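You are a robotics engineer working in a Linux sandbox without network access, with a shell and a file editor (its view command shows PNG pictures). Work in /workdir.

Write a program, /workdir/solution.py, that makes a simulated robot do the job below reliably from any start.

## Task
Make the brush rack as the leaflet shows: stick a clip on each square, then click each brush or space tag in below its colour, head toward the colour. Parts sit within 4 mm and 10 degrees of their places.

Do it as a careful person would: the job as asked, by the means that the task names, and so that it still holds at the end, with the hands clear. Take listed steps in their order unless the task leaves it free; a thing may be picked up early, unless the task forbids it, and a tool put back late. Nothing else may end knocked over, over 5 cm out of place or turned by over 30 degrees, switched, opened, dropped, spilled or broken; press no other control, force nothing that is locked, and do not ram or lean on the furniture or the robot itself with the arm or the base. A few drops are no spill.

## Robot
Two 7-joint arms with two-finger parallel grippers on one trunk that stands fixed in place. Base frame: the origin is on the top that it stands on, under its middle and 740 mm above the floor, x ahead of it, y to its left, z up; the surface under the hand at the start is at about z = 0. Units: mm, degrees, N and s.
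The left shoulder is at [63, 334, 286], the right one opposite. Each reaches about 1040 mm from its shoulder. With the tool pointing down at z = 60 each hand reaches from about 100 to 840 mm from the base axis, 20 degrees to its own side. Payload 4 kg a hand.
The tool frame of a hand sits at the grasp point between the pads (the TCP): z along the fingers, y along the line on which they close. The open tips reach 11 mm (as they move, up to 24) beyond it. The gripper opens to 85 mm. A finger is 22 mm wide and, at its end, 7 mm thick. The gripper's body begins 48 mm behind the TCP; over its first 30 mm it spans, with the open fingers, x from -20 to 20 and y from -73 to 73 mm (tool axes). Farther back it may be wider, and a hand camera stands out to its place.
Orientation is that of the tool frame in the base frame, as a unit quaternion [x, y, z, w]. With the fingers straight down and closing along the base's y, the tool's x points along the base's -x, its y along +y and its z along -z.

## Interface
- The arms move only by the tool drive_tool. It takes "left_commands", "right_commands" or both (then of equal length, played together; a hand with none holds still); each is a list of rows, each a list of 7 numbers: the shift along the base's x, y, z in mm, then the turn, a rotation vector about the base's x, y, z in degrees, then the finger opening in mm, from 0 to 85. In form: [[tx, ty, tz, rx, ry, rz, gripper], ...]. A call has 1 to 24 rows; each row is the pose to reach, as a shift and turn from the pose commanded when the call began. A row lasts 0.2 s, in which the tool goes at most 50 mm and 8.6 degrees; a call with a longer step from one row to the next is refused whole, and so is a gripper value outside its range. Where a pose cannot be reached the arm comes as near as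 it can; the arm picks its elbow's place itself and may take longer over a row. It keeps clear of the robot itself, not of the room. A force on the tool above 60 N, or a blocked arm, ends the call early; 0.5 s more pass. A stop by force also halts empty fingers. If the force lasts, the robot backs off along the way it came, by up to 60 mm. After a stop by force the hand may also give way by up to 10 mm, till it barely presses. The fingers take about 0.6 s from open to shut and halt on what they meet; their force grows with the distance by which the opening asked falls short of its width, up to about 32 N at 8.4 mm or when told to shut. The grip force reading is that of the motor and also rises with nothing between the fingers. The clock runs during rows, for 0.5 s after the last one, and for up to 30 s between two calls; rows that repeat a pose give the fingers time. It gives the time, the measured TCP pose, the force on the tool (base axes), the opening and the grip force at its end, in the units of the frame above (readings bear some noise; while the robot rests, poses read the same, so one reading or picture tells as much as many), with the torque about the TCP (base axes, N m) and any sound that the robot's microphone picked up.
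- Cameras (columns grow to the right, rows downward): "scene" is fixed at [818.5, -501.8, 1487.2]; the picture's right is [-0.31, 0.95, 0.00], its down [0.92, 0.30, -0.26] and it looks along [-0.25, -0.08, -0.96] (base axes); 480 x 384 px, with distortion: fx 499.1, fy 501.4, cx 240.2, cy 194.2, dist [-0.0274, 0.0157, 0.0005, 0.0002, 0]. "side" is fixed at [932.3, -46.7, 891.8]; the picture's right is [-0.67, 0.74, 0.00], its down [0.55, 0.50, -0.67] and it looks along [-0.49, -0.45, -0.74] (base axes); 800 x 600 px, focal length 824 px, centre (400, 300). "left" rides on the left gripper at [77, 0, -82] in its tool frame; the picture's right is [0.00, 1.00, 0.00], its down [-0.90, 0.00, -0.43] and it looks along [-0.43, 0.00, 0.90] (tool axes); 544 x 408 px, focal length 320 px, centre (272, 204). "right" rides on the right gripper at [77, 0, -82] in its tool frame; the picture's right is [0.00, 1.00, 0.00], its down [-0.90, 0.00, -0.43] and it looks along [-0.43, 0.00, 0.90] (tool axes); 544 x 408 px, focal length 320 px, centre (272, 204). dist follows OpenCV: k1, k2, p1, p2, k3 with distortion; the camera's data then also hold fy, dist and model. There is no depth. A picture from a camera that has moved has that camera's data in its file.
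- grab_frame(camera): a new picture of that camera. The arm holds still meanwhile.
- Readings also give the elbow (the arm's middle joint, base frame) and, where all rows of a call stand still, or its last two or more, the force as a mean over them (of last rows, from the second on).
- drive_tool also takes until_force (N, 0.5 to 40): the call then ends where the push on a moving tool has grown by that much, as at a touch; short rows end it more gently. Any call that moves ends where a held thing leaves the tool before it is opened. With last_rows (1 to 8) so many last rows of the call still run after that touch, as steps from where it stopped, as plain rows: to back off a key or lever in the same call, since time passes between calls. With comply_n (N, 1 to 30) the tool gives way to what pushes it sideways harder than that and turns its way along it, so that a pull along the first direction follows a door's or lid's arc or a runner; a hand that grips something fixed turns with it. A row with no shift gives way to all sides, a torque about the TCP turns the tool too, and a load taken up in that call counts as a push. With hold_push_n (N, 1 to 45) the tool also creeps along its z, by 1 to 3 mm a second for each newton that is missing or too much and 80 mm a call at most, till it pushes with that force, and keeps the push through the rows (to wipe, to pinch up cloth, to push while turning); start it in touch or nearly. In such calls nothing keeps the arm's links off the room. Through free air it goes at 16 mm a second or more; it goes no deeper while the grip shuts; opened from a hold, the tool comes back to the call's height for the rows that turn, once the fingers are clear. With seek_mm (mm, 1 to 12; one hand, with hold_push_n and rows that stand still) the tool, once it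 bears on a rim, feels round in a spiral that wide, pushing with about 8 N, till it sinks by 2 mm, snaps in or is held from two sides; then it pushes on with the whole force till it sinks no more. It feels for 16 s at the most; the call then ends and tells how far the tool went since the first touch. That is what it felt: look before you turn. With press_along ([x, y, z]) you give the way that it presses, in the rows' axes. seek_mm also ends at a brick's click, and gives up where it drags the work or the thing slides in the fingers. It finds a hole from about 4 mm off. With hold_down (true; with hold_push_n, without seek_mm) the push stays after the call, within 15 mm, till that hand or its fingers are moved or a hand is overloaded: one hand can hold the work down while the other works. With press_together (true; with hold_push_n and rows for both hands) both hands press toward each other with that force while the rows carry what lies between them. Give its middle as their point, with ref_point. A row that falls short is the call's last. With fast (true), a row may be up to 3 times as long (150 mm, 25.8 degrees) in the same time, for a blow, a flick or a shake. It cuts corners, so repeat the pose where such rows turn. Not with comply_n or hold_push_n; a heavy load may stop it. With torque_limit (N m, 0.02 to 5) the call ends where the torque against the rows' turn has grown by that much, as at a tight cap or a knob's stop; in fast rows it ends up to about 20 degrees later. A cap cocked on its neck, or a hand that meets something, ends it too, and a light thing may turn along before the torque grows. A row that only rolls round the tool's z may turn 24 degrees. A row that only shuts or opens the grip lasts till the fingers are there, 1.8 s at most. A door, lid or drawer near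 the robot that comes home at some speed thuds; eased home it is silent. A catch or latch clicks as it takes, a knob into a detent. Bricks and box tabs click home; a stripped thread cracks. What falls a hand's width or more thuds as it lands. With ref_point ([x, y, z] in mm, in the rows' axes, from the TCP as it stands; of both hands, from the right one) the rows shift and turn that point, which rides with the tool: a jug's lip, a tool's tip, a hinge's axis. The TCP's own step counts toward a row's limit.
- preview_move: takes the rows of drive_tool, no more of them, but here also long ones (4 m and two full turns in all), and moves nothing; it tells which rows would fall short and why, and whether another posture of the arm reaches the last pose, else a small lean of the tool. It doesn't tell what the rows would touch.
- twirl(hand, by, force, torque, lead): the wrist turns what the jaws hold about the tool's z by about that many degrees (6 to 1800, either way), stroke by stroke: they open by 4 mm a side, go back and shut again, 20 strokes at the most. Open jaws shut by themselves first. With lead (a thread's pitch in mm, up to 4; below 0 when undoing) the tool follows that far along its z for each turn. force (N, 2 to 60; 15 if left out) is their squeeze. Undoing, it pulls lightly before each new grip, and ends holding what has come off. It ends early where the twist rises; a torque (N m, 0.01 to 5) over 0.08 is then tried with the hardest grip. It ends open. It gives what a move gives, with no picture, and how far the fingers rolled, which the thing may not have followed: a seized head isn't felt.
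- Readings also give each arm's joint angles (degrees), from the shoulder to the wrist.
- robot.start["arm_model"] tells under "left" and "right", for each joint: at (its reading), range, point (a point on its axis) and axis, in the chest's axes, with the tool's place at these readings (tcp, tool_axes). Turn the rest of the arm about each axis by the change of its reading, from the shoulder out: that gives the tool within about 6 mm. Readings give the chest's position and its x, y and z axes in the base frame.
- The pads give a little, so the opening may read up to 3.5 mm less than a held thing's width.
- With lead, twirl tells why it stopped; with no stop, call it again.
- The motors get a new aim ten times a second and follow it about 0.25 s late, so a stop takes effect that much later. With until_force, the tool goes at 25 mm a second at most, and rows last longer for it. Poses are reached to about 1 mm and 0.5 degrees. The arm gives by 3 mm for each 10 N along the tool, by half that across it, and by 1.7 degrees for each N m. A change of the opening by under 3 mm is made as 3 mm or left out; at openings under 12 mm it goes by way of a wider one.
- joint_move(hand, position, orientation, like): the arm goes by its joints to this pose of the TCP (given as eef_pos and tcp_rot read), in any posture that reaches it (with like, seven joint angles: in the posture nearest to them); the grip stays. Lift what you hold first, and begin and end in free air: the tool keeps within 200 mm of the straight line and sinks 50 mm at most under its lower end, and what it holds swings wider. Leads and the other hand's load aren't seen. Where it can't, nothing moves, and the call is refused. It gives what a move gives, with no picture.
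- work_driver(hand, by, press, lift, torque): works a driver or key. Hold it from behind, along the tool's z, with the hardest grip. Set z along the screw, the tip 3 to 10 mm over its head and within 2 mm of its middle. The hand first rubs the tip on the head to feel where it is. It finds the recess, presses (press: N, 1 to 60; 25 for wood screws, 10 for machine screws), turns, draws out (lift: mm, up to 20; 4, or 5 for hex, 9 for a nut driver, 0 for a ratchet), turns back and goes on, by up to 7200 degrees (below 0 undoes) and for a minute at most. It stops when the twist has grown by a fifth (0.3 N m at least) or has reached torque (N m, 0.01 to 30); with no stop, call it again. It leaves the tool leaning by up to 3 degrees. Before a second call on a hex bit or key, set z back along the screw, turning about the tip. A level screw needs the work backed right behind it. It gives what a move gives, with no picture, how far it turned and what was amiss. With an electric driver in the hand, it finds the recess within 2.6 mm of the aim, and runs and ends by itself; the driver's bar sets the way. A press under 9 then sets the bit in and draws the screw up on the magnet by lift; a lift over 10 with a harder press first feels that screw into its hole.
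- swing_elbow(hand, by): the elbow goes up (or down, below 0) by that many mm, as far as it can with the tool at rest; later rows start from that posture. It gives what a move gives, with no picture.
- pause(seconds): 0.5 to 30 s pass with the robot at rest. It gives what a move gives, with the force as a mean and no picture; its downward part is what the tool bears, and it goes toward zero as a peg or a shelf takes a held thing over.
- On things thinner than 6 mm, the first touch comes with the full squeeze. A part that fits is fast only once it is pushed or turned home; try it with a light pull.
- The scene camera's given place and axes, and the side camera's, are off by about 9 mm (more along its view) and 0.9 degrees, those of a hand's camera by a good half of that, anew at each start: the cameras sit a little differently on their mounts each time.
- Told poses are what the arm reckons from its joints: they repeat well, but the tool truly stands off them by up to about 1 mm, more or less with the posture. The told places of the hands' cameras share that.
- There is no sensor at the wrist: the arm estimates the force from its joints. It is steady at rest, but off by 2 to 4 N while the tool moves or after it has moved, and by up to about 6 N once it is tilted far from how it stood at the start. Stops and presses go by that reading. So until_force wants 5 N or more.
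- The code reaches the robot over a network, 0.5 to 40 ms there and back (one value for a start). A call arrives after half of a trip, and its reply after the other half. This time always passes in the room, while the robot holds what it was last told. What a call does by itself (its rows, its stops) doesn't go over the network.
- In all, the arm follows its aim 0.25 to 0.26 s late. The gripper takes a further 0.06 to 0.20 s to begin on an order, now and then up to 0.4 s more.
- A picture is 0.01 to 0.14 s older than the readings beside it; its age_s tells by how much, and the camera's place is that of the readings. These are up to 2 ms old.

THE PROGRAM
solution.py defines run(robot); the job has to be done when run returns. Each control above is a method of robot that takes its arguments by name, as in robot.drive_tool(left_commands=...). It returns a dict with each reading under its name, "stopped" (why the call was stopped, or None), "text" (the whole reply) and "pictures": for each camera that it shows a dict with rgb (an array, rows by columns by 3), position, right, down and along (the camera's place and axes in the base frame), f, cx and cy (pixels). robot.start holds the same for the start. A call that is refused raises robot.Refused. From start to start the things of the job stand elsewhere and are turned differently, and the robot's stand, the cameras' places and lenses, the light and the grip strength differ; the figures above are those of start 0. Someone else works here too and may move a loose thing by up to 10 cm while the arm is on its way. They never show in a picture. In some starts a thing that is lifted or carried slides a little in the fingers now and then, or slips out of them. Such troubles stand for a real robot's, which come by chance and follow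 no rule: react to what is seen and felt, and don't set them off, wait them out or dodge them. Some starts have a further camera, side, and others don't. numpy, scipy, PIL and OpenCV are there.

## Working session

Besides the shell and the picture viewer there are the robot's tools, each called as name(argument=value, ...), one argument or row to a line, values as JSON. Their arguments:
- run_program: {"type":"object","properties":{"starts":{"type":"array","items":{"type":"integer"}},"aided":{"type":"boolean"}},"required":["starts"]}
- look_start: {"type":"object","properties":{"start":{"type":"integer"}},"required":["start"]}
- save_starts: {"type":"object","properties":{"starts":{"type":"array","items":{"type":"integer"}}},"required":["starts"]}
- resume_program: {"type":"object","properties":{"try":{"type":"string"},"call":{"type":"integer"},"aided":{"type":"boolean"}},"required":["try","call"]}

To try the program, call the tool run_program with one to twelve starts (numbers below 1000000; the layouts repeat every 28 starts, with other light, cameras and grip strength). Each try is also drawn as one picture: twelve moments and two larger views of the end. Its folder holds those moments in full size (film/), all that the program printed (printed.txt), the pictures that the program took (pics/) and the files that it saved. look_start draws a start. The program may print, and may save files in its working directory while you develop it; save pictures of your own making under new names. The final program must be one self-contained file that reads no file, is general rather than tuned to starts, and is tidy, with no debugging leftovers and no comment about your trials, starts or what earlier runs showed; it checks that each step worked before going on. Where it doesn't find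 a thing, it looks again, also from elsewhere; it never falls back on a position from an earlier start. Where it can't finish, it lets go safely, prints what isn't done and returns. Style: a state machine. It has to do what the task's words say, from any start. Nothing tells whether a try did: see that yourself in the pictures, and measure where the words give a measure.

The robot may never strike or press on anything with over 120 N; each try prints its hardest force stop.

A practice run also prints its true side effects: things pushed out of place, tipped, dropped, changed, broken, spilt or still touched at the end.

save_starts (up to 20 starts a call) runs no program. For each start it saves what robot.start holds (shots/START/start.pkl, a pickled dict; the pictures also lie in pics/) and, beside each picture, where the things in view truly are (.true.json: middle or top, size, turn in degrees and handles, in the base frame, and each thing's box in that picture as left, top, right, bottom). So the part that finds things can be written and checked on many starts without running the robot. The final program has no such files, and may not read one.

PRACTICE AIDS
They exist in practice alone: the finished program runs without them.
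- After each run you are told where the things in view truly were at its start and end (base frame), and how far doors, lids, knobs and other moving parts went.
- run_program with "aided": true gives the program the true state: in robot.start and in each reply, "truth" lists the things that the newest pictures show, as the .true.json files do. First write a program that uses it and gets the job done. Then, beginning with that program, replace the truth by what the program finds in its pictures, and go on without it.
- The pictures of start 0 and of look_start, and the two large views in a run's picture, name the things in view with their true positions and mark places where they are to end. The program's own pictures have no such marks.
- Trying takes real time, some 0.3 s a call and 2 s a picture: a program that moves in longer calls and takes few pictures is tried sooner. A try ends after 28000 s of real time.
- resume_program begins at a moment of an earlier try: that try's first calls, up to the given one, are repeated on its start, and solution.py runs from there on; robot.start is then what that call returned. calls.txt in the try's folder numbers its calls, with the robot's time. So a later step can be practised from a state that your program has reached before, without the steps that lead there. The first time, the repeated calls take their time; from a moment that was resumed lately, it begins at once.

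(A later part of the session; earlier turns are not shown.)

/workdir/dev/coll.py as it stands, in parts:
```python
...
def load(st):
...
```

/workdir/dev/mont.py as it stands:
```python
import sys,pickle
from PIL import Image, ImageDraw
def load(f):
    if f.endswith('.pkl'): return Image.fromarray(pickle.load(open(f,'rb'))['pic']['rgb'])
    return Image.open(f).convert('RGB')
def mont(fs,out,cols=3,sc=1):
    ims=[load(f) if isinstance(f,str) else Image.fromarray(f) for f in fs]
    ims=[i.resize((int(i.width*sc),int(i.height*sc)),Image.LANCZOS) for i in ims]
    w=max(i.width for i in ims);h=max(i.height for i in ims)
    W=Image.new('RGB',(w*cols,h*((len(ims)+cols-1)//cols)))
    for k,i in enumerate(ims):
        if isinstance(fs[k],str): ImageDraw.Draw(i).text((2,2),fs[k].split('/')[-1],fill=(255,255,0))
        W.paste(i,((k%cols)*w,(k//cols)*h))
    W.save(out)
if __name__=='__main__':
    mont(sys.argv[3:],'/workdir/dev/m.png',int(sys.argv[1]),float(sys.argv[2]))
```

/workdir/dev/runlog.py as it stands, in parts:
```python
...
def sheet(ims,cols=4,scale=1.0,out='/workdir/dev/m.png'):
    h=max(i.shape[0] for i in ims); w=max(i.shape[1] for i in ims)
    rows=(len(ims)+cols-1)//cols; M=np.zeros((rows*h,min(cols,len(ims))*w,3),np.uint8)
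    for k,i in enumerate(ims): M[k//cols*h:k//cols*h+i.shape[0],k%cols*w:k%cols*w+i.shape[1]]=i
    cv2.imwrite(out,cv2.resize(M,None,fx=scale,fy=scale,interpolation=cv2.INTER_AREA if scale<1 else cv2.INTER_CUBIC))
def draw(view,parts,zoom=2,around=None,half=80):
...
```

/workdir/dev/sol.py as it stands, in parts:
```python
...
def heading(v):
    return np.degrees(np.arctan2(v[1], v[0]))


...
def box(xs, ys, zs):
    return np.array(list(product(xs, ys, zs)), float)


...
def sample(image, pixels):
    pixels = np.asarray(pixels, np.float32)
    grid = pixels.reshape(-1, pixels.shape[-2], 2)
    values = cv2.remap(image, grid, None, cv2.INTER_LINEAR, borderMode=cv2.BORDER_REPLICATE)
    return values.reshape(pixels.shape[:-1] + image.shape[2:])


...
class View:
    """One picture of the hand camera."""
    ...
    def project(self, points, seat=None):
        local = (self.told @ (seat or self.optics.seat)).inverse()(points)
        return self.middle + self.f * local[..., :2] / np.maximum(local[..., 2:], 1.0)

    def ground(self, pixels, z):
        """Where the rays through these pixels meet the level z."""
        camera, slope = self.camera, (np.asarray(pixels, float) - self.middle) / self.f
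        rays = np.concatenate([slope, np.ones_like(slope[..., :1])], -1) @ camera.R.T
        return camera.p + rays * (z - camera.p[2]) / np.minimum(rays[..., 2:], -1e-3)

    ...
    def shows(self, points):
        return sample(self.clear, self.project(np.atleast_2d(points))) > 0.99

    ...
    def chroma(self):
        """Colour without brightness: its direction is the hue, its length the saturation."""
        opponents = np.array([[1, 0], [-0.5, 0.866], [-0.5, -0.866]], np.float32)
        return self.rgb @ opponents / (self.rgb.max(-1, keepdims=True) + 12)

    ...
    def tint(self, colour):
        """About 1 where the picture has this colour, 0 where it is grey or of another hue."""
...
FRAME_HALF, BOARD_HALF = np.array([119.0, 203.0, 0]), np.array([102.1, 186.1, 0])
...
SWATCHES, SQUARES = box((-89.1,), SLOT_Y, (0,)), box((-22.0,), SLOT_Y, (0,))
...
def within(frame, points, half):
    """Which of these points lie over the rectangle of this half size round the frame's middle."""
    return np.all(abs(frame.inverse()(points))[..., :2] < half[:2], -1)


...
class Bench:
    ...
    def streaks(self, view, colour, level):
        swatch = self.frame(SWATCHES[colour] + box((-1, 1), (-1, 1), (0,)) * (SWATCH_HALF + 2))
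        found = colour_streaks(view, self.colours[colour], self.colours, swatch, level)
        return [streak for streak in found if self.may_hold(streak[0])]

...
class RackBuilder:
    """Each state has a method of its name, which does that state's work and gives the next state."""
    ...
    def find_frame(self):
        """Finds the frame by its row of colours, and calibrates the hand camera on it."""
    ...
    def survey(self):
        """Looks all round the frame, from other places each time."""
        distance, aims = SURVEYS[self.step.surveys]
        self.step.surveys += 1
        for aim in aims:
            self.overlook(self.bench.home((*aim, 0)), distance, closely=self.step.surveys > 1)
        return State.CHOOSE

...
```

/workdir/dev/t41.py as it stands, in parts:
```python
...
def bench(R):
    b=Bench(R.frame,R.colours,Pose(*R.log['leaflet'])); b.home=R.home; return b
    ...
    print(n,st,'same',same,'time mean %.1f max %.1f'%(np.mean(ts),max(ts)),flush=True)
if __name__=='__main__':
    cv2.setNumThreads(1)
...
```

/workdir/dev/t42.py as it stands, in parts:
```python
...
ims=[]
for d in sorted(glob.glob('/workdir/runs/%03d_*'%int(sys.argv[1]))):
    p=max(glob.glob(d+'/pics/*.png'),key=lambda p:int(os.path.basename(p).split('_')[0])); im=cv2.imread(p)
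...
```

View /workdir/dev/m.png

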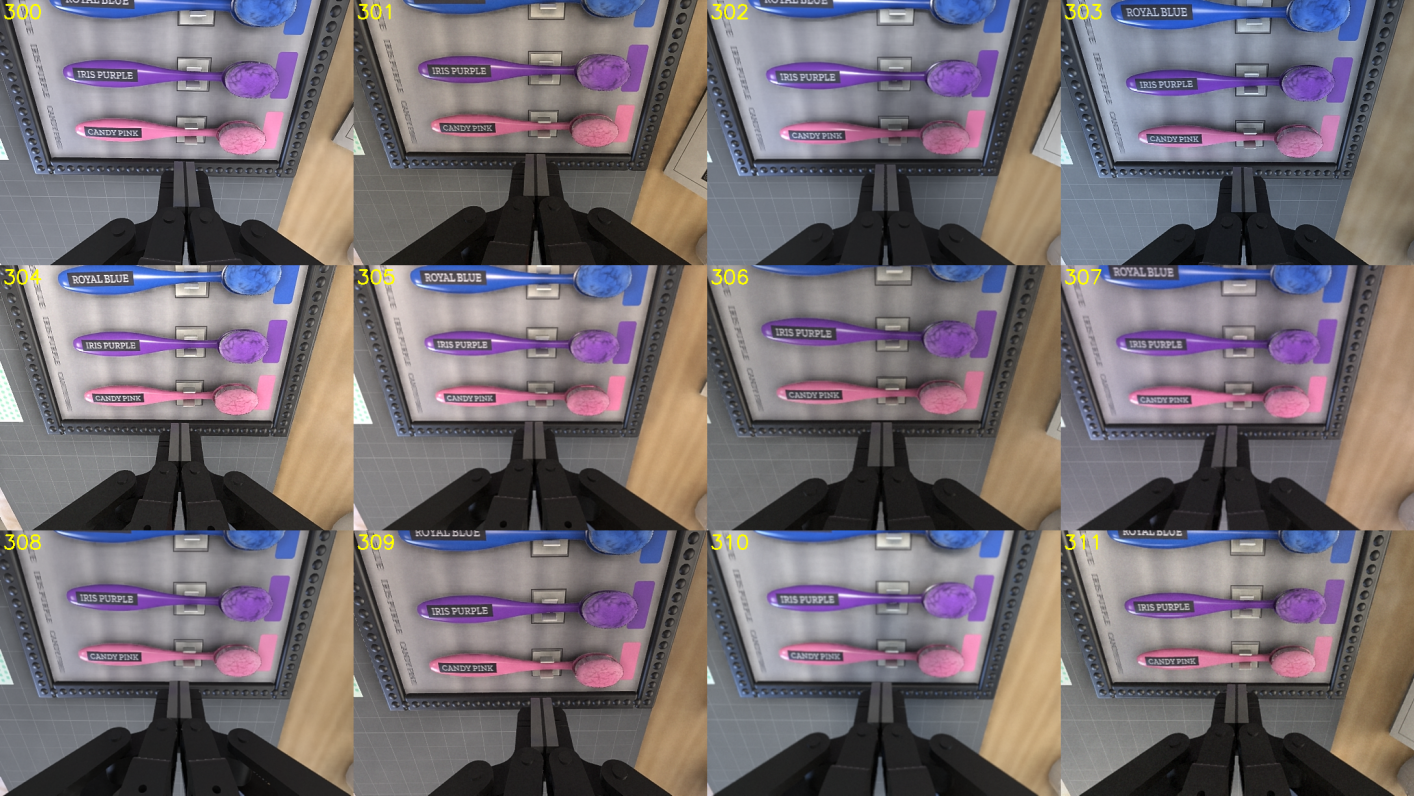

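run_program(
  starts=[312,313,314,315,316,317,318,319],
)

```text
start 312: the program ran to its end; ended at 1245 s after 808 calls; force stops 0; side effects: none; picture: runs/053_start312/film.png
truly, at the start (base frame, mm): beaded brush frame middle [432.0, -550.0, 15.0], turned 90.0 degrees; adhesive brush clip middle [565.0, -927.0, 15.0], turned -23.0 degrees; adhesive brush clip middle [599.0, -738.0, 15.0], turned 125.0 degrees; adhesive brush clip middle [639.0, -587.0, 15.0], turned -175.0 degrees; adhesive brush clip middle [619.0, -432.0, 15.0], turned -111.0 degrees; adhesive brush clip middle [601.0, -809.0, 15.0], turned 121.0 degrees; adhesive brush clip middle [652.0, -382.0, 12.0], turned -158.0 degrees; adhesive brush clip middle [659.0, -673.0, 11.0], turned 117.0 degrees; adhesive brush clip middle [635.0, -311.0, 15.0], turned 50.0 degrees; ink brush middle [415.0, -181.0, 20.0], turned 87.0 degrees; space tag middle [556.0, -262.0, 14.0], turned -104.0 degrees; ink brush middle [376.0, -848.0, 20.0], turned 94.0 degrees; ink brush middle [410.0, -301.0, 20.0], turned 88.0 degrees; space tag middle [614.0, -877.0, 14.0], turned -97.0 degrees; ink brush middle [451.0, -991.0, 16.0], turned 29.0 degrees; ink brush middle [405.0, -239.0, 20.0], turned 92.0 degrees
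truly, at the end (base frame, mm): beaded brush frame middle [433.0, -551.0, 15.0], turned 90.0 degrees; adhesive brush clip middle [411.0, -708.0, 24.0], turned 90.0 degrees; adhesive brush clip middle [411.0, -438.0, 24.0], turned 91.0 degrees; adhesive brush clip middle [411.0, -573.0, 24.0], turned 90.0 degrees; adhesive brush clip middle [411.0, -528.0, 24.0], turned 90.0 degrees; adhesive brush clip middle [411.0, -663.0, 24.0], turned -90.0 degrees; adhesive brush clip middle [411.0, -484.0, 24.0], turned -90.0 degrees; adhesive brush clip middle [411.0, -393.0, 24.0], turned 90.0 degrees; adhesive brush clip middle [411.0, -618.0, 24.0], turned -90.0 degrees; ink brush middle [428.0, -708.0, 29.0], turned 89.0 degrees; space tag middle [424.0, -663.0, 23.0], turned 90.0 degrees; ink brush middle [429.0, -618.0, 29.0], turned 91.0 degrees; ink brush middle [428.0, -573.0, 29.0], turned 91.0 degrees; space tag middle [424.0, -528.0, 23.0], turned 90.0 degrees; ink brush middle [428.0, -484.0, 29.0], turned 89.0 degrees; ink brush middle [429.0, -438.0, 29.0], turned 89.0 degrees
The rack is complete.

start 313: the program ran to its end; ended at 1369 s after 844 calls; force stops 0; side effects: none; picture: runs/053_start313/film.png
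truly, at the start (base frame, mm): beaded brush frame middle [332.0, -650.0, 15.0], turned 90.0 degrees; adhesive brush clip middle [393.0, -1035.0, 15.0], turned 169.0 degrees; adhesive brush clip middle [530.0, -887.0, 15.0], turned -165.0 degrees; adhesive brush clip middle [557.0, -710.0, 11.0], turned -5.0 degrees; adhesive brush clip middle [508.0, -518.0, 15.0], turned -175.0 degrees; adhesive brush clip middle [517.0, -421.0, 15.0], turned 127.0 degrees; adhesive brush clip middle [512.0, -556.0, 15.0], turned -83.0 degrees; adhesive brush clip middle [507.0, -259.0, 15.0], turned 34.0 degrees; adhesive brush clip middle [348.0, -338.0, 15.0], turned 62.0 degrees; ink brush middle [279.0, -293.0, 20.0], turned 87.0 degrees; space tag middle [515.0, -342.0, 14.0], turned -91.0 degrees; ink brush middle [249.0, -987.0, 20.0], turned -144.0 degrees; ink brush middle [210.0, -380.0, 17.0], turned 76.0 degrees; space tag middle [341.0, -943.0, 14.0], turned -14.0 degrees; ink brush middle [476.0, -1069.0, 19.0], turned -24.0 degrees; ink brush middle [300.0, -238.0, 20.0], turned -93.0 degrees
truly, at the end (base frame, mm): beaded brush frame middle [333.0, -651.0, 15.0], turned 90.0 degrees; adhesive brush clip middle [311.0, -809.0, 24.0], turned -90.0 degrees; adhesive brush clip middle [311.0, -629.0, 24.0], turned -90.0 degrees; adhesive brush clip middle [311.0, -584.0, 24.0], turned 90.0 degrees; adhesive brush clip middle [312.0, -493.0, 24.0], turned 90.0 degrees; adhesive brush clip middle [311.0, -718.0, 24.0], turned 90.0 degrees; adhesive brush clip middle [311.0, -538.0, 24.0], turned -90.0 degrees; adhesive brush clip middle [311.0, -674.0, 24.0], turned -90.0 degrees; adhesive brush clip middle [311.0, -764.0, 24.0], turned -90.0 degrees; ink brush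 middle [329.0, -809.0, 29.0], turned 90.0 degrees; space tag middle [324.0, -764.0, 23.0], turned 90.0 degrees; ink brush middle [329.0, -718.0, 29.0], turned 91.0 degrees; ink brush middle [329.0, -674.0, 29.0], turned 90.0 degrees; space tag middle [324.0, -629.0, 23.0], turned 89.0 degrees; ink brush middle [329.0, -584.0, 29.0], turned 89.0 degrees; ink brush middle [329.0, -539.0, 29.0], turned 89.0 degrees
The rack is complete.

start 314: the program ran to its end; ended at 1383 s after 866 calls; force stops 0; side effects: none; picture: runs/053_start314/film.png
truly, at the start (base frame, mm): beaded brush frame middle [332.0, -650.0, 15.0], turned 90.0 degrees; adhesive brush clip middle [408.0, -891.0, 15.0], turned -28.0 degrees; adhesive brush clip middle [411.0, -1006.0, 15.0], turned 13.0 degrees; adhesive brush clip middle [550.0, -600.0, 13.0], turned 100.0 degrees; adhesive brush clip middle [556.0, -863.0, 11.0], turned -44.0 degrees; adhesive brush clip middle [544.0, -816.0, 15.0], turned -140.0 degrees; adhesive brush clip middle [502.0, -466.0, 15.0], turned 37.0 degrees; adhesive brush clip middle [419.0, -421.0, 15.0], turned 103.0 degrees; adhesive brush clip middle [494.0, -365.0, 15.0], turned 100.0 degrees; ink brush middle [363.0, -233.0, 20.0], turned -81.0 degrees; space tag middle [534.0, -264.0, 14.0], turned -35.0 degrees; ink brush middle [225.0, -1087.0, 12.0], turned 83.0 degrees; ink brush middle [265.0, -386.0, 20.0], turned 87.0 degrees; space tag middle [502.0, -1013.0, 14.0], turned 99.0 degrees; ink brush middle [193.0, -960.0, 12.0], turned 2.0 degrees; ink brush middle [305.0, -339.0, 20.0], turned 92.0 degrees
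truly, at the end (base frame, mm): beaded brush frame middle [333.0, -651.0, 15.0], turned 90.0 degrees; adhesive brush clip middle [311.0, -674.0, 24.0], turned -90.0 degrees; adhesive brush clip middle [311.0, -719.0, 24.0], turned -90.0 degrees; adhesive brush clip middle [311.0, -539.0, 24.0], turned 90.0 degrees; adhesive brush clip middle [311.0, -494.0, 24.0], turned -90.0 degrees; adhesive brush clip middle [311.0, -629.0, 24.0], turned 90.0 degrees; adhesive brush clip middle [311.0, -583.0, 24.0], turned -89.0 degrees; adhesive brush clip middle [311.0, -764.0, 24.0], turned 90.0 degrees; adhesive brush clip middle [311.0, -808.0, 24.0], turned 90.0 degrees; ink brush middle [328.0, -808.0, 29.0], turned 91.0 degrees; space tag middle [324.0, -764.0, 23.0], turned 90.0 degrees; ink brush middle [329.0, -719.0, 29.0], turned 90.0 degrees; ink brush middle [329.0, -674.0, 29.0], turned 90.0 degrees; space tag middle [324.0, -629.0, 23.0], turned 89.0 degrees; ink brush middle [329.0, -584.0, 29.0], turned 89.0 degrees; ink brush middle [329.0, -539.0, 29.0], turned 89.0 degrees
place, the clip of square 2: the part slipped out of the fingers
set_aside, the clip of square 7: the part slipped out of the fingers
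The rack is complete.

start 315: the program ran to its end; ended at 1268 s after 828 calls; force stops 0; side effects: none; picture: runs/053_start315/film.png
truly, at the start (base frame, mm): beaded brush frame middle [326.0, -643.0, 15.0], turned 90.0 degrees; adhesive brush clip middle [328.0, -1083.0, 11.0], turned -109.0 degrees; adhesive brush clip middle [454.0, -931.0, 15.0], turned 166.0 degrees; adhesive brush clip middle [532.0, -876.0, 15.0], turned 110.0 degrees; adhesive brush clip middle [546.0, -768.0, 13.0], turned 146.0 degrees; adhesive brush clip middle [519.0, -615.0, 15.0], turned -170.0 degrees; adhesive brush clip middle [487.0, -673.0, 15.0], turned 139.0 degrees; adhesive brush clip middle [449.0, -289.0, 15.0], turned 7.0 degrees; adhesive brush clip middle [480.0, -719.0, 15.0], turned 91.0 degrees; ink brush middle [397.0, -227.0, 20.0], turned -88.0 degrees; space tag middle [508.0, -548.0, 14.0], turned 76.0 degrees; ink brush middle [381.0, -1099.0, 16.0], turned -7.0 degrees; ink brush middle [303.0, -393.0, 20.0], turned 88.0 degrees; space tag middle [440.0, -1022.0, 14.0], turned 10.0 degrees; ink brush middle [236.0, -1057.0, 18.0], turned 136.0 degrees; ink brush middle [298.0, -332.0, 20.0], turned 92.0 degrees
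truly, at the end (base frame, mm): beaded brush frame middle [327.0, -644.0, 15.0], turned 90.0 degrees; adhesive brush clip middle [305.0, -621.0, 24.0], turned -90.0 degrees; adhesive brush clip middle [306.0, -801.0, 24.0], turned 90.0 degrees; adhesive brush clip middle [305.0, -757.0, 24.0], turned 90.0 degrees; adhesive brush clip middle [304.0, -575.0, 24.0], turned 90.0 degrees; adhesive brush clip middle [305.0, -532.0, 24.0], turned 90.0 degrees; adhesive brush clip middle [305.0, -486.0, 24.0], turned 90.0 degrees; adhesive brush clip middle [305.0, -712.0, 24.0], turned -90.0 degrees; adhesive brush clip middle [305.0, -666.0, 24.0], turned 91.0 degrees; ink brush middle [323.0, -801.0, 29.0], turned 91.0 degrees; space tag middle [318.0, -757.0, 23.0], turned 89.0 degrees; ink brush middle [323.0, -712.0, 29.0], turned 90.0 degrees; ink brush middle [323.0, -667.0, 29.0], turned 89.0 degrees; space tag middle [318.0, -622.0, 23.0], turned 87.0 degrees; ink brush middle [322.0, -576.0, 29.0], turned 89.0 degrees; ink brush middle [323.0, -532.0, 29.0], turned 88.0 degrees
The rack is complete.

start 316: the program ran to its end; ended at 1354 s after 856 calls; force stops 0; side effects: none; picture: runs/053_start316/film.png
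truly, at the start (base frame, mm): beaded brush frame middle [432.0, -550.0, 15.0], turned 90.0 degrees; adhesive brush clip middle [591.0, -545.0, 15.0], turned -109.0 degrees; adhesive brush clip middle [655.0, -602.0, 11.0], turned 85.0 degrees; adhesive brush clip middle [581.0, -620.0, 15.0], turned 163.0 degrees; adhesive brush clip middle [618.0, -790.0, 15.0], turned -98.0 degrees; adhesive brush clip middle [482.0, -315.0, 15.0], turned -89.0 degrees; adhesive brush clip middle [607.0, -743.0, 15.0], turned 145.0 degrees; adhesive brush clip middle [548.0, -137.0, 15.0], turned 83.0 degrees; adhesive brush clip middle [509.0, -248.0, 15.0], turned -2.0 degrees; ink brush middle [435.0, -153.0, 20.0], turned -111.0 degrees; space tag middle [623.0, -186.0, 14.0], turned -25.0 degrees; ink brush middle [596.0, -939.0, 20.0], turned 99.0 degrees; ink brush middle [370.0, -311.0, 20.0], turned 87.0 degrees; space tag middle [613.0, -846.0, 14.0], turned 101.0 degrees; ink brush middle [325.0, -945.0, 20.0], turned -55.0 degrees; ink brush middle [385.0, -243.0, 20.0], turned -86.0 degrees
truly, at the end (base frame, mm): beaded brush frame middle [433.0, -551.0, 15.0], turned 90.0 degrees; adhesive brush clip middle [410.0, -528.0, 24.0], turned -90.0 degrees; adhesive brush clip middle [411.0, -394.0, 24.0], turned -90.0 degrees; adhesive brush clip middle [411.0, -439.0, 24.0], turned 90.0 degrees; adhesive brush clip middle [410.0, -620.0, 24.0], turned 90.0 degrees; adhesive brush clip middle [410.0, -665.0, 24.0], turned 90.0 degrees; adhesive brush clip middle [411.0, -484.0, 24.0], turned 90.0 degrees; adhesive brush clip middle [411.0, -575.0, 24.0], turned -90.0 degrees; adhesive brush clip middle [411.0, -708.0, 24.0], turned -89.0 degrees; ink brush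 middle [428.0, -708.0, 29.0], turned 90.0 degrees; space tag middle [424.0, -665.0, 23.0], turned 91.0 degrees; ink brush middle [428.0, -619.0, 29.0], turned 90.0 degrees; ink brush middle [428.0, -575.0, 29.0], turned 87.0 degrees; space tag middle [424.0, -529.0, 23.0], turned 87.0 degrees; ink brush middle [428.0, -484.0, 29.0], turned 90.0 degrees; ink brush middle [429.0, -439.0, 29.0], turned 89.0 degrees
place, the clip of square 1: the part slipped out of the fingers
place, the brush or tag of square 3: the part slipped out of the fingers
grasp, the brush or tag of square 4: the part slipped out of the fingers
The rack is complete.

start 317: the program ran to its end; ended at 1176 s after 780 calls; force stops 0; side effects: none; picture: runs/053_start317/film.png
truly, at the start (base frame, mm): beaded brush frame middle [332.0, -600.0, 15.0], turned 90.0 degrees; adhesive brush clip middle [481.0, -579.0, 15.0], turned -26.0 degrees; adhesive brush clip middle [536.0, -890.0, 15.0], turned -136.0 degrees; adhesive brush clip middle [544.0, -582.0, 15.0], turned -29.0 degrees; adhesive brush clip middle [556.0, -622.0, 11.0], turned -80.0 degrees; adhesive brush clip middle [557.0, -481.0, 11.0], turned -70.0 degrees; adhesive brush clip middle [517.0, -314.0, 15.0], turned 51.0 degrees; adhesive brush clip middle [469.0, -282.0, 15.0], turned -7.0 degrees; adhesive brush clip middle [507.0, -370.0, 15.0], turned 84.0 degrees; ink brush middle [315.0, -231.0, 20.0], turned 87.0 degrees; space tag middle [515.0, -229.0, 14.0], turned -100.0 degrees; ink brush middle [315.0, -911.0, 20.0], turned 88.0 degrees; ink brush middle [310.0, -351.0, 20.0], turned 88.0 degrees; space tag middle [510.0, -964.0, 14.0], turned -87.0 degrees; ink brush middle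 [289.0, -1025.0, 17.0], turned -137.0 degrees; ink brush middle [305.0, -289.0, 20.0], turned 92.0 degrees
truly, at the end (base frame, mm): beaded brush frame middle [333.0, -601.0, 15.0], turned 90.0 degrees; adhesive brush clip middle [311.0, -444.0, 24.0], turned -90.0 degrees; adhesive brush clip middle [311.0, -669.0, 24.0], turned -90.0 degrees; adhesive brush clip middle [311.0, -624.0, 24.0], turned -90.0 degrees; adhesive brush clip middle [310.0, -489.0, 24.0], turned -90.0 degrees; adhesive brush clip middle [310.0, -534.0, 24.0], turned -90.0 degrees; adhesive brush clip middle [310.0, -715.0, 24.0], turned -89.0 degrees; adhesive brush clip middle [311.0, -579.0, 24.0], turned -90.0 degrees; adhesive brush clip middle [311.0, -759.0, 24.0], turned -90.0 degrees; ink brush middle [329.0, -759.0, 29.0], turned 90.0 degrees; space tag middle [324.0, -714.0, 23.0], turned 91.0 degrees; ink brush middle [329.0, -669.0, 29.0], turned 89.0 degrees; ink brush middle [328.0, -624.0, 29.0], turned 90.0 degrees; space tag middle [324.0, -579.0, 23.0], turned 91.0 degrees; ink brush middle [328.0, -533.0, 29.0], turned 91.0 degrees; ink brush middle [328.0, -489.0, 29.0], turned 90.0 degrees
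The rack is complete.

start 318: the program ran to its end; ended at 1597 s after 954 calls; force stops 0; side effects: none; picture: runs/053_start318/film.png
truly, at the start (base frame, mm): beaded brush frame middle [330.0, -655.0, 15.0], turned 90.0 degrees; adhesive brush clip middle [487.0, -916.0, 15.0], turned 4.0 degrees; adhesive brush clip middle [519.0, -1044.0, 15.0], turned -18.0 degrees; adhesive brush clip middle [479.0, -639.0, 15.0], turned -1.0 degrees; adhesive brush clip middle [422.0, -904.0, 15.0], turned 50.0 degrees; adhesive brush clip middle [505.0, -850.0, 15.0], turned 7.0 degrees; adhesive brush clip middle [480.0, -395.0, 15.0], turned 7.0 degrees; adhesive brush clip middle [511.0, -487.0, 15.0], turned 77.0 degrees; adhesive brush clip middle [557.0, -628.0, 11.0], turned -18.0 degrees; ink brush middle [312.0, -286.0, 20.0], turned 87.0 degrees; space tag middle [517.0, -303.0, 14.0], turned 166.0 degrees; ink brush middle [280.0, -915.0, 20.0], turned 109.0 degrees; ink brush middle [331.0, -412.0, 20.0], turned -78.0 degrees; space tag middle [494.0, -978.0, 14.0], turned 52.0 degrees; ink brush middle [304.0, -1024.0, 20.0], turned 93.0 degrees; ink brush middle [319.0, -332.0, 20.0], turned -86.0 degrees
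truly, at the end (base frame, mm): beaded brush frame middle [331.0, -656.0, 15.0], turned 90.0 degrees; adhesive brush clip middle [309.0, -724.0, 24.0], turned -90.0 degrees; adhesive brush clip middle [310.0, -813.0, 24.0], turned -90.0 degrees; adhesive brush clip middle [309.0, -544.0, 24.0], turned -90.0 degrees; adhesive brush clip middle [310.0, -768.0, 24.0], turned 90.0 degrees; adhesive brush clip middle [309.0, -679.0, 24.0], turned -90.0 degrees; adhesive brush clip middle [309.0, -634.0, 24.0], turned -90.0 degrees; adhesive brush clip middle [309.0, -588.0, 24.0], turned 90.0 degrees; adhesive brush clip middle [309.0, -499.0, 24.0], turned -90.0 degrees; ink brush middle [327.0, -813.0, 29.0], turned 90.0 degrees; space tag middle [323.0, -769.0, 23.0], turned 89.0 degrees; ink brush middle [327.0, -723.0, 29.0], turned 92.0 degrees; ink brush middle [327.0, -678.0, 29.0], turned 91.0 degrees; space tag middle [322.0, -634.0, 23.0], turned 90.0 degrees; ink brush middle [327.0, -588.0, 29.0], turned 91.0 degrees; ink brush middle [327.0, -544.0, 29.0], turned 90.0 degrees
place, the clip of square 1: the part slipped out of the fingers
place, the clip of square 4: the part slipped out of the fingers
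place, the brush or tag of square 7: the part slipped out of the fingers
grasp, the brush or tag of square 8: the fingers didn't close on the part as they should
The rack is complete.

start 319: the program ran to its end; ended at 1360 s after 881 calls; force stops 0; side effects: none; picture: runs/053_start319/film.png
truly, at the start (base frame, mm): beaded brush frame middle [332.0, -650.0, 15.0], turned 90.0 degrees; adhesive brush clip middle [528.0, -923.0, 15.0], turned 33.0 degrees; adhesive brush clip middle [551.0, -785.0, 13.0], turned -28.0 degrees; adhesive brush clip middle [544.0, -643.0, 15.0], turned 101.0 degrees; adhesive brush clip middle [502.0, -565.0, 15.0], turned 2.0 degrees; adhesive brush clip middle [539.0, -507.0, 15.0], turned -161.0 degrees; adhesive brush clip middle [560.0, -704.0, 7.0], turned -25.0 degrees; adhesive brush clip middle [495.0, -258.0, 15.0], turned -76.0 degrees; adhesive brush clip middle [427.0, -302.0, 15.0], turned -151.0 degrees; ink brush middle [315.0, -281.0, 20.0], turned 87.0 degrees; space tag middle [520.0, -383.0, 14.0], turned 118.0 degrees; ink brush middle [483.0, -1035.0, 20.0], turned -120.0 degrees; ink brush middle [310.0, -401.0, 20.0], turned 88.0 degrees; space tag middle [317.0, -953.0, 14.0], turned 84.0 degrees; ink brush middle [277.0, -1091.0, 16.0], turned 30.0 degrees; ink brush middle [305.0, -339.0, 20.0], turned 92.0 degrees
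truly, at the end (base frame, mm): beaded brush frame middle [333.0, -651.0, 15.0], turned 90.0 degrees; adhesive brush clip middle [311.0, -719.0, 24.0], turned 90.0 degrees; adhesive brush clip middle [311.0, -539.0, 24.0], turned -90.0 degrees; adhesive brush clip middle [311.0, -808.0, 24.0], turned 90.0 degrees; adhesive brush clip middle [311.0, -494.0, 24.0], turned -90.0 degrees; adhesive brush clip middle [311.0, -628.0, 24.0], turned 90.0 degrees; adhesive brush clip middle [311.0, -584.0, 24.0], turned -90.0 degrees; adhesive brush clip middle [311.0, -764.0, 24.0], turned -90.0 degrees; adhesive brush clip middle [311.0, -674.0, 24.0], turned 90.0 degrees; ink brush middle [329.0, -808.0, 29.0], turned 90.0 degrees; space tag middle [324.0, -764.0, 23.0], turned 88.0 degrees; ink brush middle [329.0, -719.0, 29.0], turned 91.0 degrees; ink brush middle [329.0, -674.0, 29.0], turned 90.0 degrees; space tag middle [324.0, -628.0, 23.0], turned 92.0 degrees; ink brush middle [329.0, -583.0, 29.0], turned 91.0 degrees; ink brush middle [329.0, -538.0, 29.0], turned 91.0 degrees
place, the brush or tag of square 2: the part slipped out of the fingers
Not done: the brush or tag of square 8
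```

View /workdir/runs/053_start319/film.png

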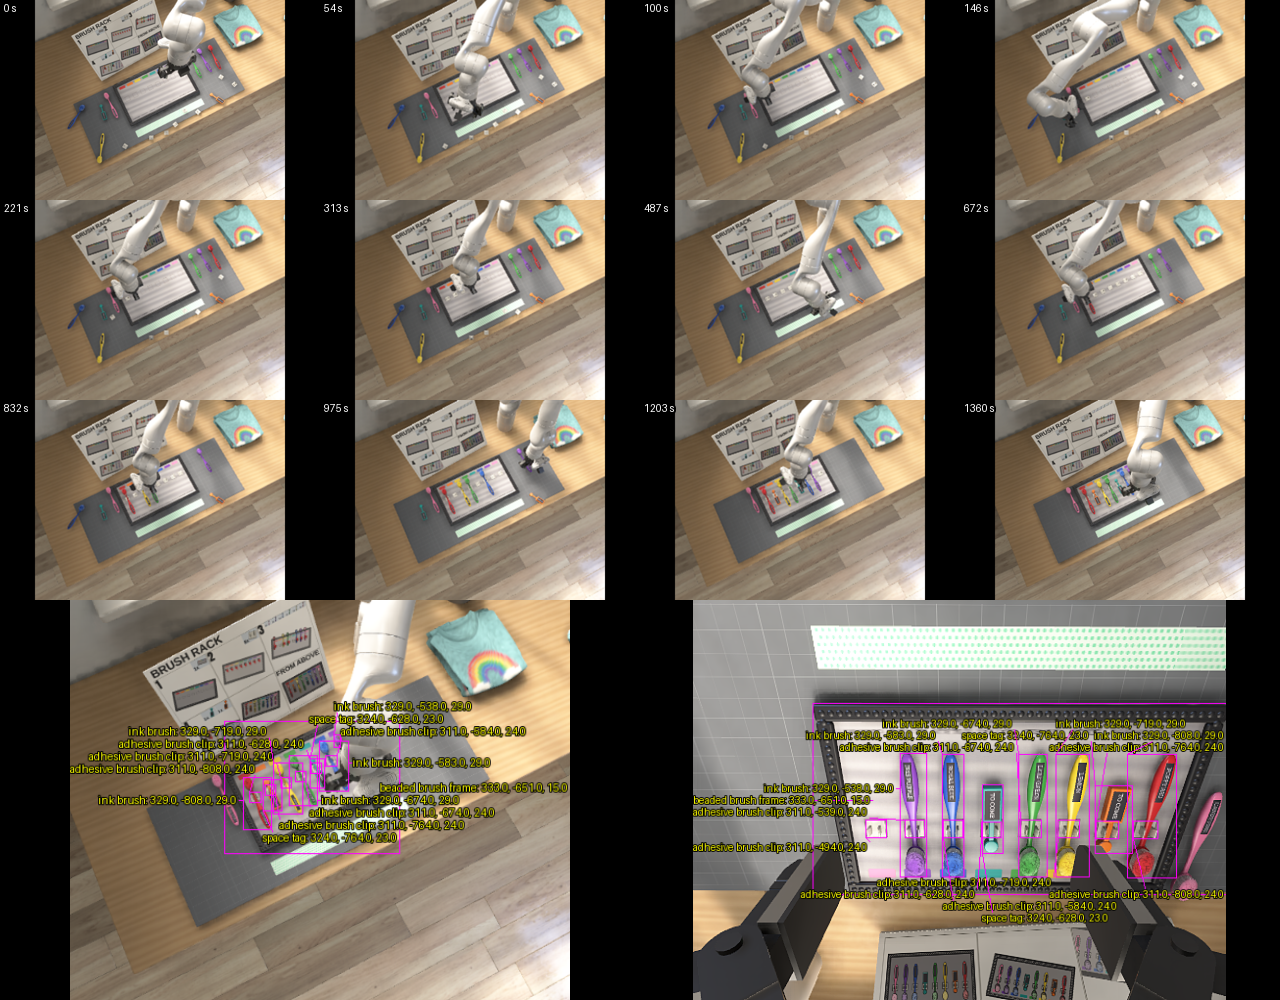

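```bash
cd /workdir; cat runs/053_start319/printed.txt; ls runs/053_start319/pics | head -12; ls runs/053_start319/pics | wc -l; cat runs/053_start319/pics/$(ls runs/053_start319/pics | grep json | tail -1)
```

```text
place, the brush or tag of square 2: the part slipped out of the fingers
Not done: the brush or tag of square 8
000_left.json
000_left.png
000_right.json
000_right.png
000_scene.json
000_scene.png
000_side.json
000_side.png
006_right.json
006_right.png
009_right.json
009_right.png
360
{"position": [318.9, -610.6, 178.2], "right": [-1.0, -0.0035, 0.0006], "down": [-0.0029, 0.9052, 0.4251], "along": [-0.002, 0.4251, -0.9052], "f": 319.5, "cx": 272.0, "cy": 204.0, "age_s": 0.093}
```

```bash
cd /workdir/dev && cat > replay.py <<'E'
from runlog import *
import types
class Replay:
    """Re-runs find_frame on the pictures of a try (needs no log.pkl)."""
    def __init__(s,n,st):
        s.dir=glob.glob('/workdir/runs/%03d_start%s'%(n,st))[0]
        s.pics={int(os.path.basename(p).split('_')[0]):p for p in glob.glob(s.dir+'/pics/*_right.png')}; s.pics.pop(0,None); s.pics=dict(sorted(s.pics.items()))
        job=RackBuilder.__new__(RackBuilder); job.bench=None; s.arm=job.arm=types.SimpleNamespace(shoulder=np.array([63,-334,286.]),optics=None,leaflet=None)
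        it=iter(s.pics); s.used=[]
        def look(*a,**k):
            s.used.append(next(it)); return s.view(s.used[-1])
        job.look=look; job.find_frame(); s.bench=job.bench; s.colours=s.bench.colours; s.frame=s.bench.frame
        s.survey=[next(it) for _ in range(6)]
    def view(s,k,opening=85):
        p=s.pics[k]; d=json.load(open(p[:-4]+'.json')); d['rgb']=cv2.imread(p)[:,:,::-1].copy(); d['n']=k
        return View(d,s.arm.optics,opening)
E
python - <<'E'
from replay import *
R=Replay(53,319); print(R.used,R.survey,R.arm.optics.white); print(np.linalg.norm(R.colours,axis=1),heading(R.colours.T))
for k in R.used:
    v=R.view(k); P=R.frame(SWATCHES); c=sample(v.chroma,v.project(P)); ok=v.shows(P)
    print(k,np.where(ok,np.linalg.norm(c,axis=1),0),np.where(ok,heading(c.T),0).round(),sample(v.picture['rgb'],v.project(P))[7])
ims=[]
for k in [R.used[1]]+R.survey[:2]:
    v=R.view(k); ims.append(draw(v,[],1)); t=v.tint(R.colours[7]); im=np.dstack([(t*230).astype(np.uint8)]*3); im[t>0.62,0]=0; ims.append(im)
    m=(t>0.15)&(v.saturation>0.25); c=np.median(v.chroma[m],0); print(k,'pinkish',np.linalg.norm(c),heading(c),R.bench.streaks(v,7,8))
sheet(ims[::2]+ims[1::2],3,0.8)
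E
```

```text
[6, 9, 11, 13, 16, 19, 21] [24, 26, 29, 31, 34, 36] [1.04 0.99 0.97]
[0.63 0.59 0.58 0.47 0.6  0.55 0.45 0.19] [  -0.9    23.56   52.9   120.52  177.93 -136.6   -88.37  -45.81]
6 [0.69 0.66 0.66 0.49 0.63 0.57 0.47 0.25] [  -1.   25.   52.  121.  178. -137.  -87.  -34.] [236 156 192]
9 [0.72 0.68 0.67 0.51 0.65 0.57 0.45 0.18] [  -1.   26.   53.  121.  178. -137.  -88.  -48.] [255 193 229]
11 [0.7  0.65 0.65 0.49 0.64 0.59 0.48 0.2 ] [  -1.   25.   53.  121.  178. -138.  -87.  -46.] [254 188 226]
13 [0.   0.64 0.66 0.51 0.7  0.62 0.49 0.21] [   0.   25.   53.  122.  178. -138.  -87.  -44.] [238 172 208]
16 [0.7  0.66 0.67 0.51 0.69 0.61 0.48 0.2 ] [  -1.   25.   53.  121.  178. -138.  -88.  -48.] [255 188 228]
19 [0.   0.68 0.7  0.52 0.68 0.59 0.45 0.18] [   0.   26.   53.  121.  178. -138.  -88.  -53.] [254 195 233]
21 [0.68 0.62 0.58 0.44 0.61 0.   0.48 0.  ] [ -1.  24.  52. 120. 178.   0. -88.   0.] [240 171 205]
9 pinkish 0.32401508 -24.504494 [(array([ 354.39, -899.84,   13.5 ]), array([-0.97, -0.23, -0.  ]), np.float64(51.26227187478099))]
24 pinkish 0.3159299 -24.02118 []
26 pinkish 0.30566952 -23.364706 []
```

View /workdir/dev/m.png

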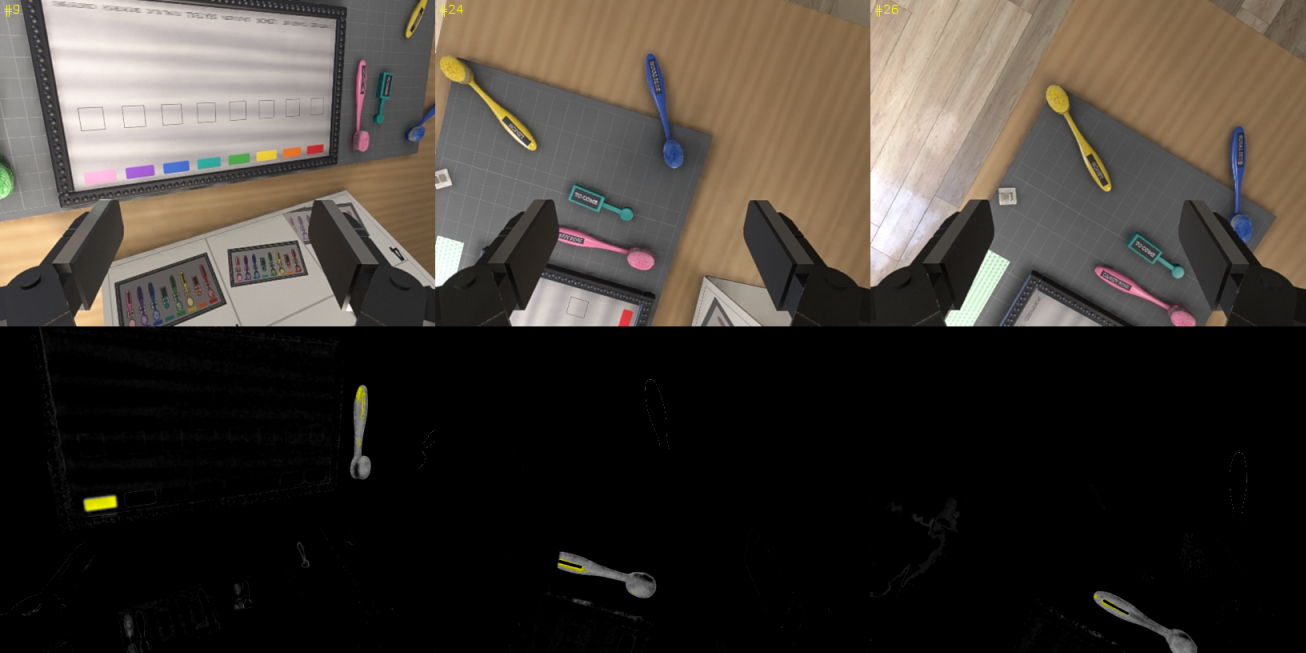

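```bash
cd /workdir/dev && cat > t43.py <<'E'
from replay import *
from multiprocessing import Pool
def job(d):
    n,st=d.split('/')[-1].split('_start')
    try: R=Replay(int(n),st)
    except Exception as e: print('FAIL',d,repr(e)); return None
    P=R.frame(SWATCHES[7]+box((-3,0,3),(-10,0,10),(0,))); cs=np.array([np.median(sample(R.view(k).chroma,R.view(k).project(P)),0) for k in R.used if R.view(k).shows(P).all()])
    s=np.linalg.norm(cs,axis=1); px=[]
    for k in R.survey:
        v=R.view(k); h=heading(np.moveaxis(v.chroma,-1,0)); m=cv2.erode(((abs(h+32)<20)&(v.saturation>0.18)&(v.clear>0)).astype(np.uint8),np.ones((3,3),np.uint8))>0
        g=v.ground(np.argwhere(m)[:,::-1],12); px.append(v.chroma[m][~within(R.frame,g,FRAME_HALF)&within(R.frame,g,np.array([240,480]))])
    b=np.median(np.vstack(px),0); c=R.colours[7]
    return int(n),int(st),np.linalg.norm(c),heading(c),s.min(),heading(cs[s.argmin()]),s.max(),heading(cs[s.argmax()]),np.linalg.norm(b),heading(b),*np.linalg.norm(R.colours,axis=1)[:7],*heading(R.colours.T)[:7]
if __name__=='__main__':
    cv2.setNumThreads(1); seen={}
    for n in (36,37,40,41,49,50,51,52,53):
        for d in glob.glob('/workdir/runs/%03d_*'%n): seen[d.split('start')[1]]=d
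    A=np.array([a for a in Pool(2).map(job,list(seen.values()),1) if a]); A=A[np.argsort(A[:,4])]; print(len(A)); print(A[:9,:10]); print(A[-3:,:10])
    print('min',A.min(0)[2:]); print('med',np.median(A,0)[2:]); print('max',A.max(0)[2:]); print('hue err',np.sort(A[:,3]-A[:,9]).round())
E
time python t43.py
```

```text
66
[[ 53.   319.     0.19 -45.81   0.19 -45.8    0.25 -34.13   0.32 -23.71]
 [ 50.    54.     0.32 -20.6    0.19 -47.1    0.33 -20.74   0.29 -23.72]
 [ 51.   197.     0.27 -37.07   0.25 -42.85   0.31 -33.7    0.27 -28.71]
 [ 49.   183.     0.31 -33.19   0.27 -42.28   0.35 -27.95   0.31 -25.94]
 [ 37.     6.     0.28 -29.23   0.28 -30.93   0.32 -24.58   0.32 -27.74]
 [ 37.     9.     0.28 -26.81   0.28 -28.37   0.33 -23.1    0.31 -24.43]
 [ 36.     8.     0.32 -25.13   0.29 -29.52   0.33 -24.57   0.31 -24.69]
 [ 52.   304.     0.32 -24.94   0.29 -31.58   0.34 -24.49   0.3  -24.43]
 [ 41.    38.     0.32 -28.07   0.29 -32.34   0.33 -31.83   0.28 -29.78]]
[[ 40.    15.     0.35 -23.96   0.35 -24.79   0.36 -24.52   0.31 -24.11]
 [ 36.     4.     0.35 -25.23   0.35 -24.75   0.36 -25.79   0.33 -22.1 ]
 [ 49.   118.     0.35 -24.09   0.35 -24.95   0.36 -24.82   0.32 -23.75]]
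min [   0.19  -45.81    0.19  -47.1     0.25  -34.13    0.27  -29.78    0.55    0.5     0.47    0.42    0.51    0.49    0.39   -2.06   21.8    51.35  118.73  176.5  -137.76  -94.06]
med [   0.33  -25.18    0.33  -26.21    0.35  -25.24    0.31  -23.7     0.62    0.57    0.57    0.46    0.57    0.53    0.44   -1.02   24.42   52.93  120.91  177.76 -136.02  -90.95]
max [   0.35  -20.6     0.35  -21.8     0.37  -20.74    0.35  -19.55    0.67    0.62    0.61    0.49    0.65    0.58    0.48   -0.2    31.92   65.33  122.94  178.64 -134.53  -84.35]
hue err [-22.  -8.  -7.  -6.  -6.  -6.  -5.  -5.  -4.  -4.  -4.  -3.  -3.  -3.  -3.  -3.  -3.  -3.  -3.  -2.  -2.  -2.  -2.  -2.  -2.  -2.  -2.  -2.  -2.  -2.  -2.  -2.  -2.  -2.  -2.  -2.  -2.  -2.  -2.
  -1.  -1.  -1.  -1.  -1.  -1.  -1.  -1.  -1.  -1.  -0.  -0.  -0.  -0.   0.   0.   0.   1.   1.   1.   1.   1.   1.   2.   2.   2.   3.]
real	2m21.716s
user	4m14.837s
sys	0m20.801s
```

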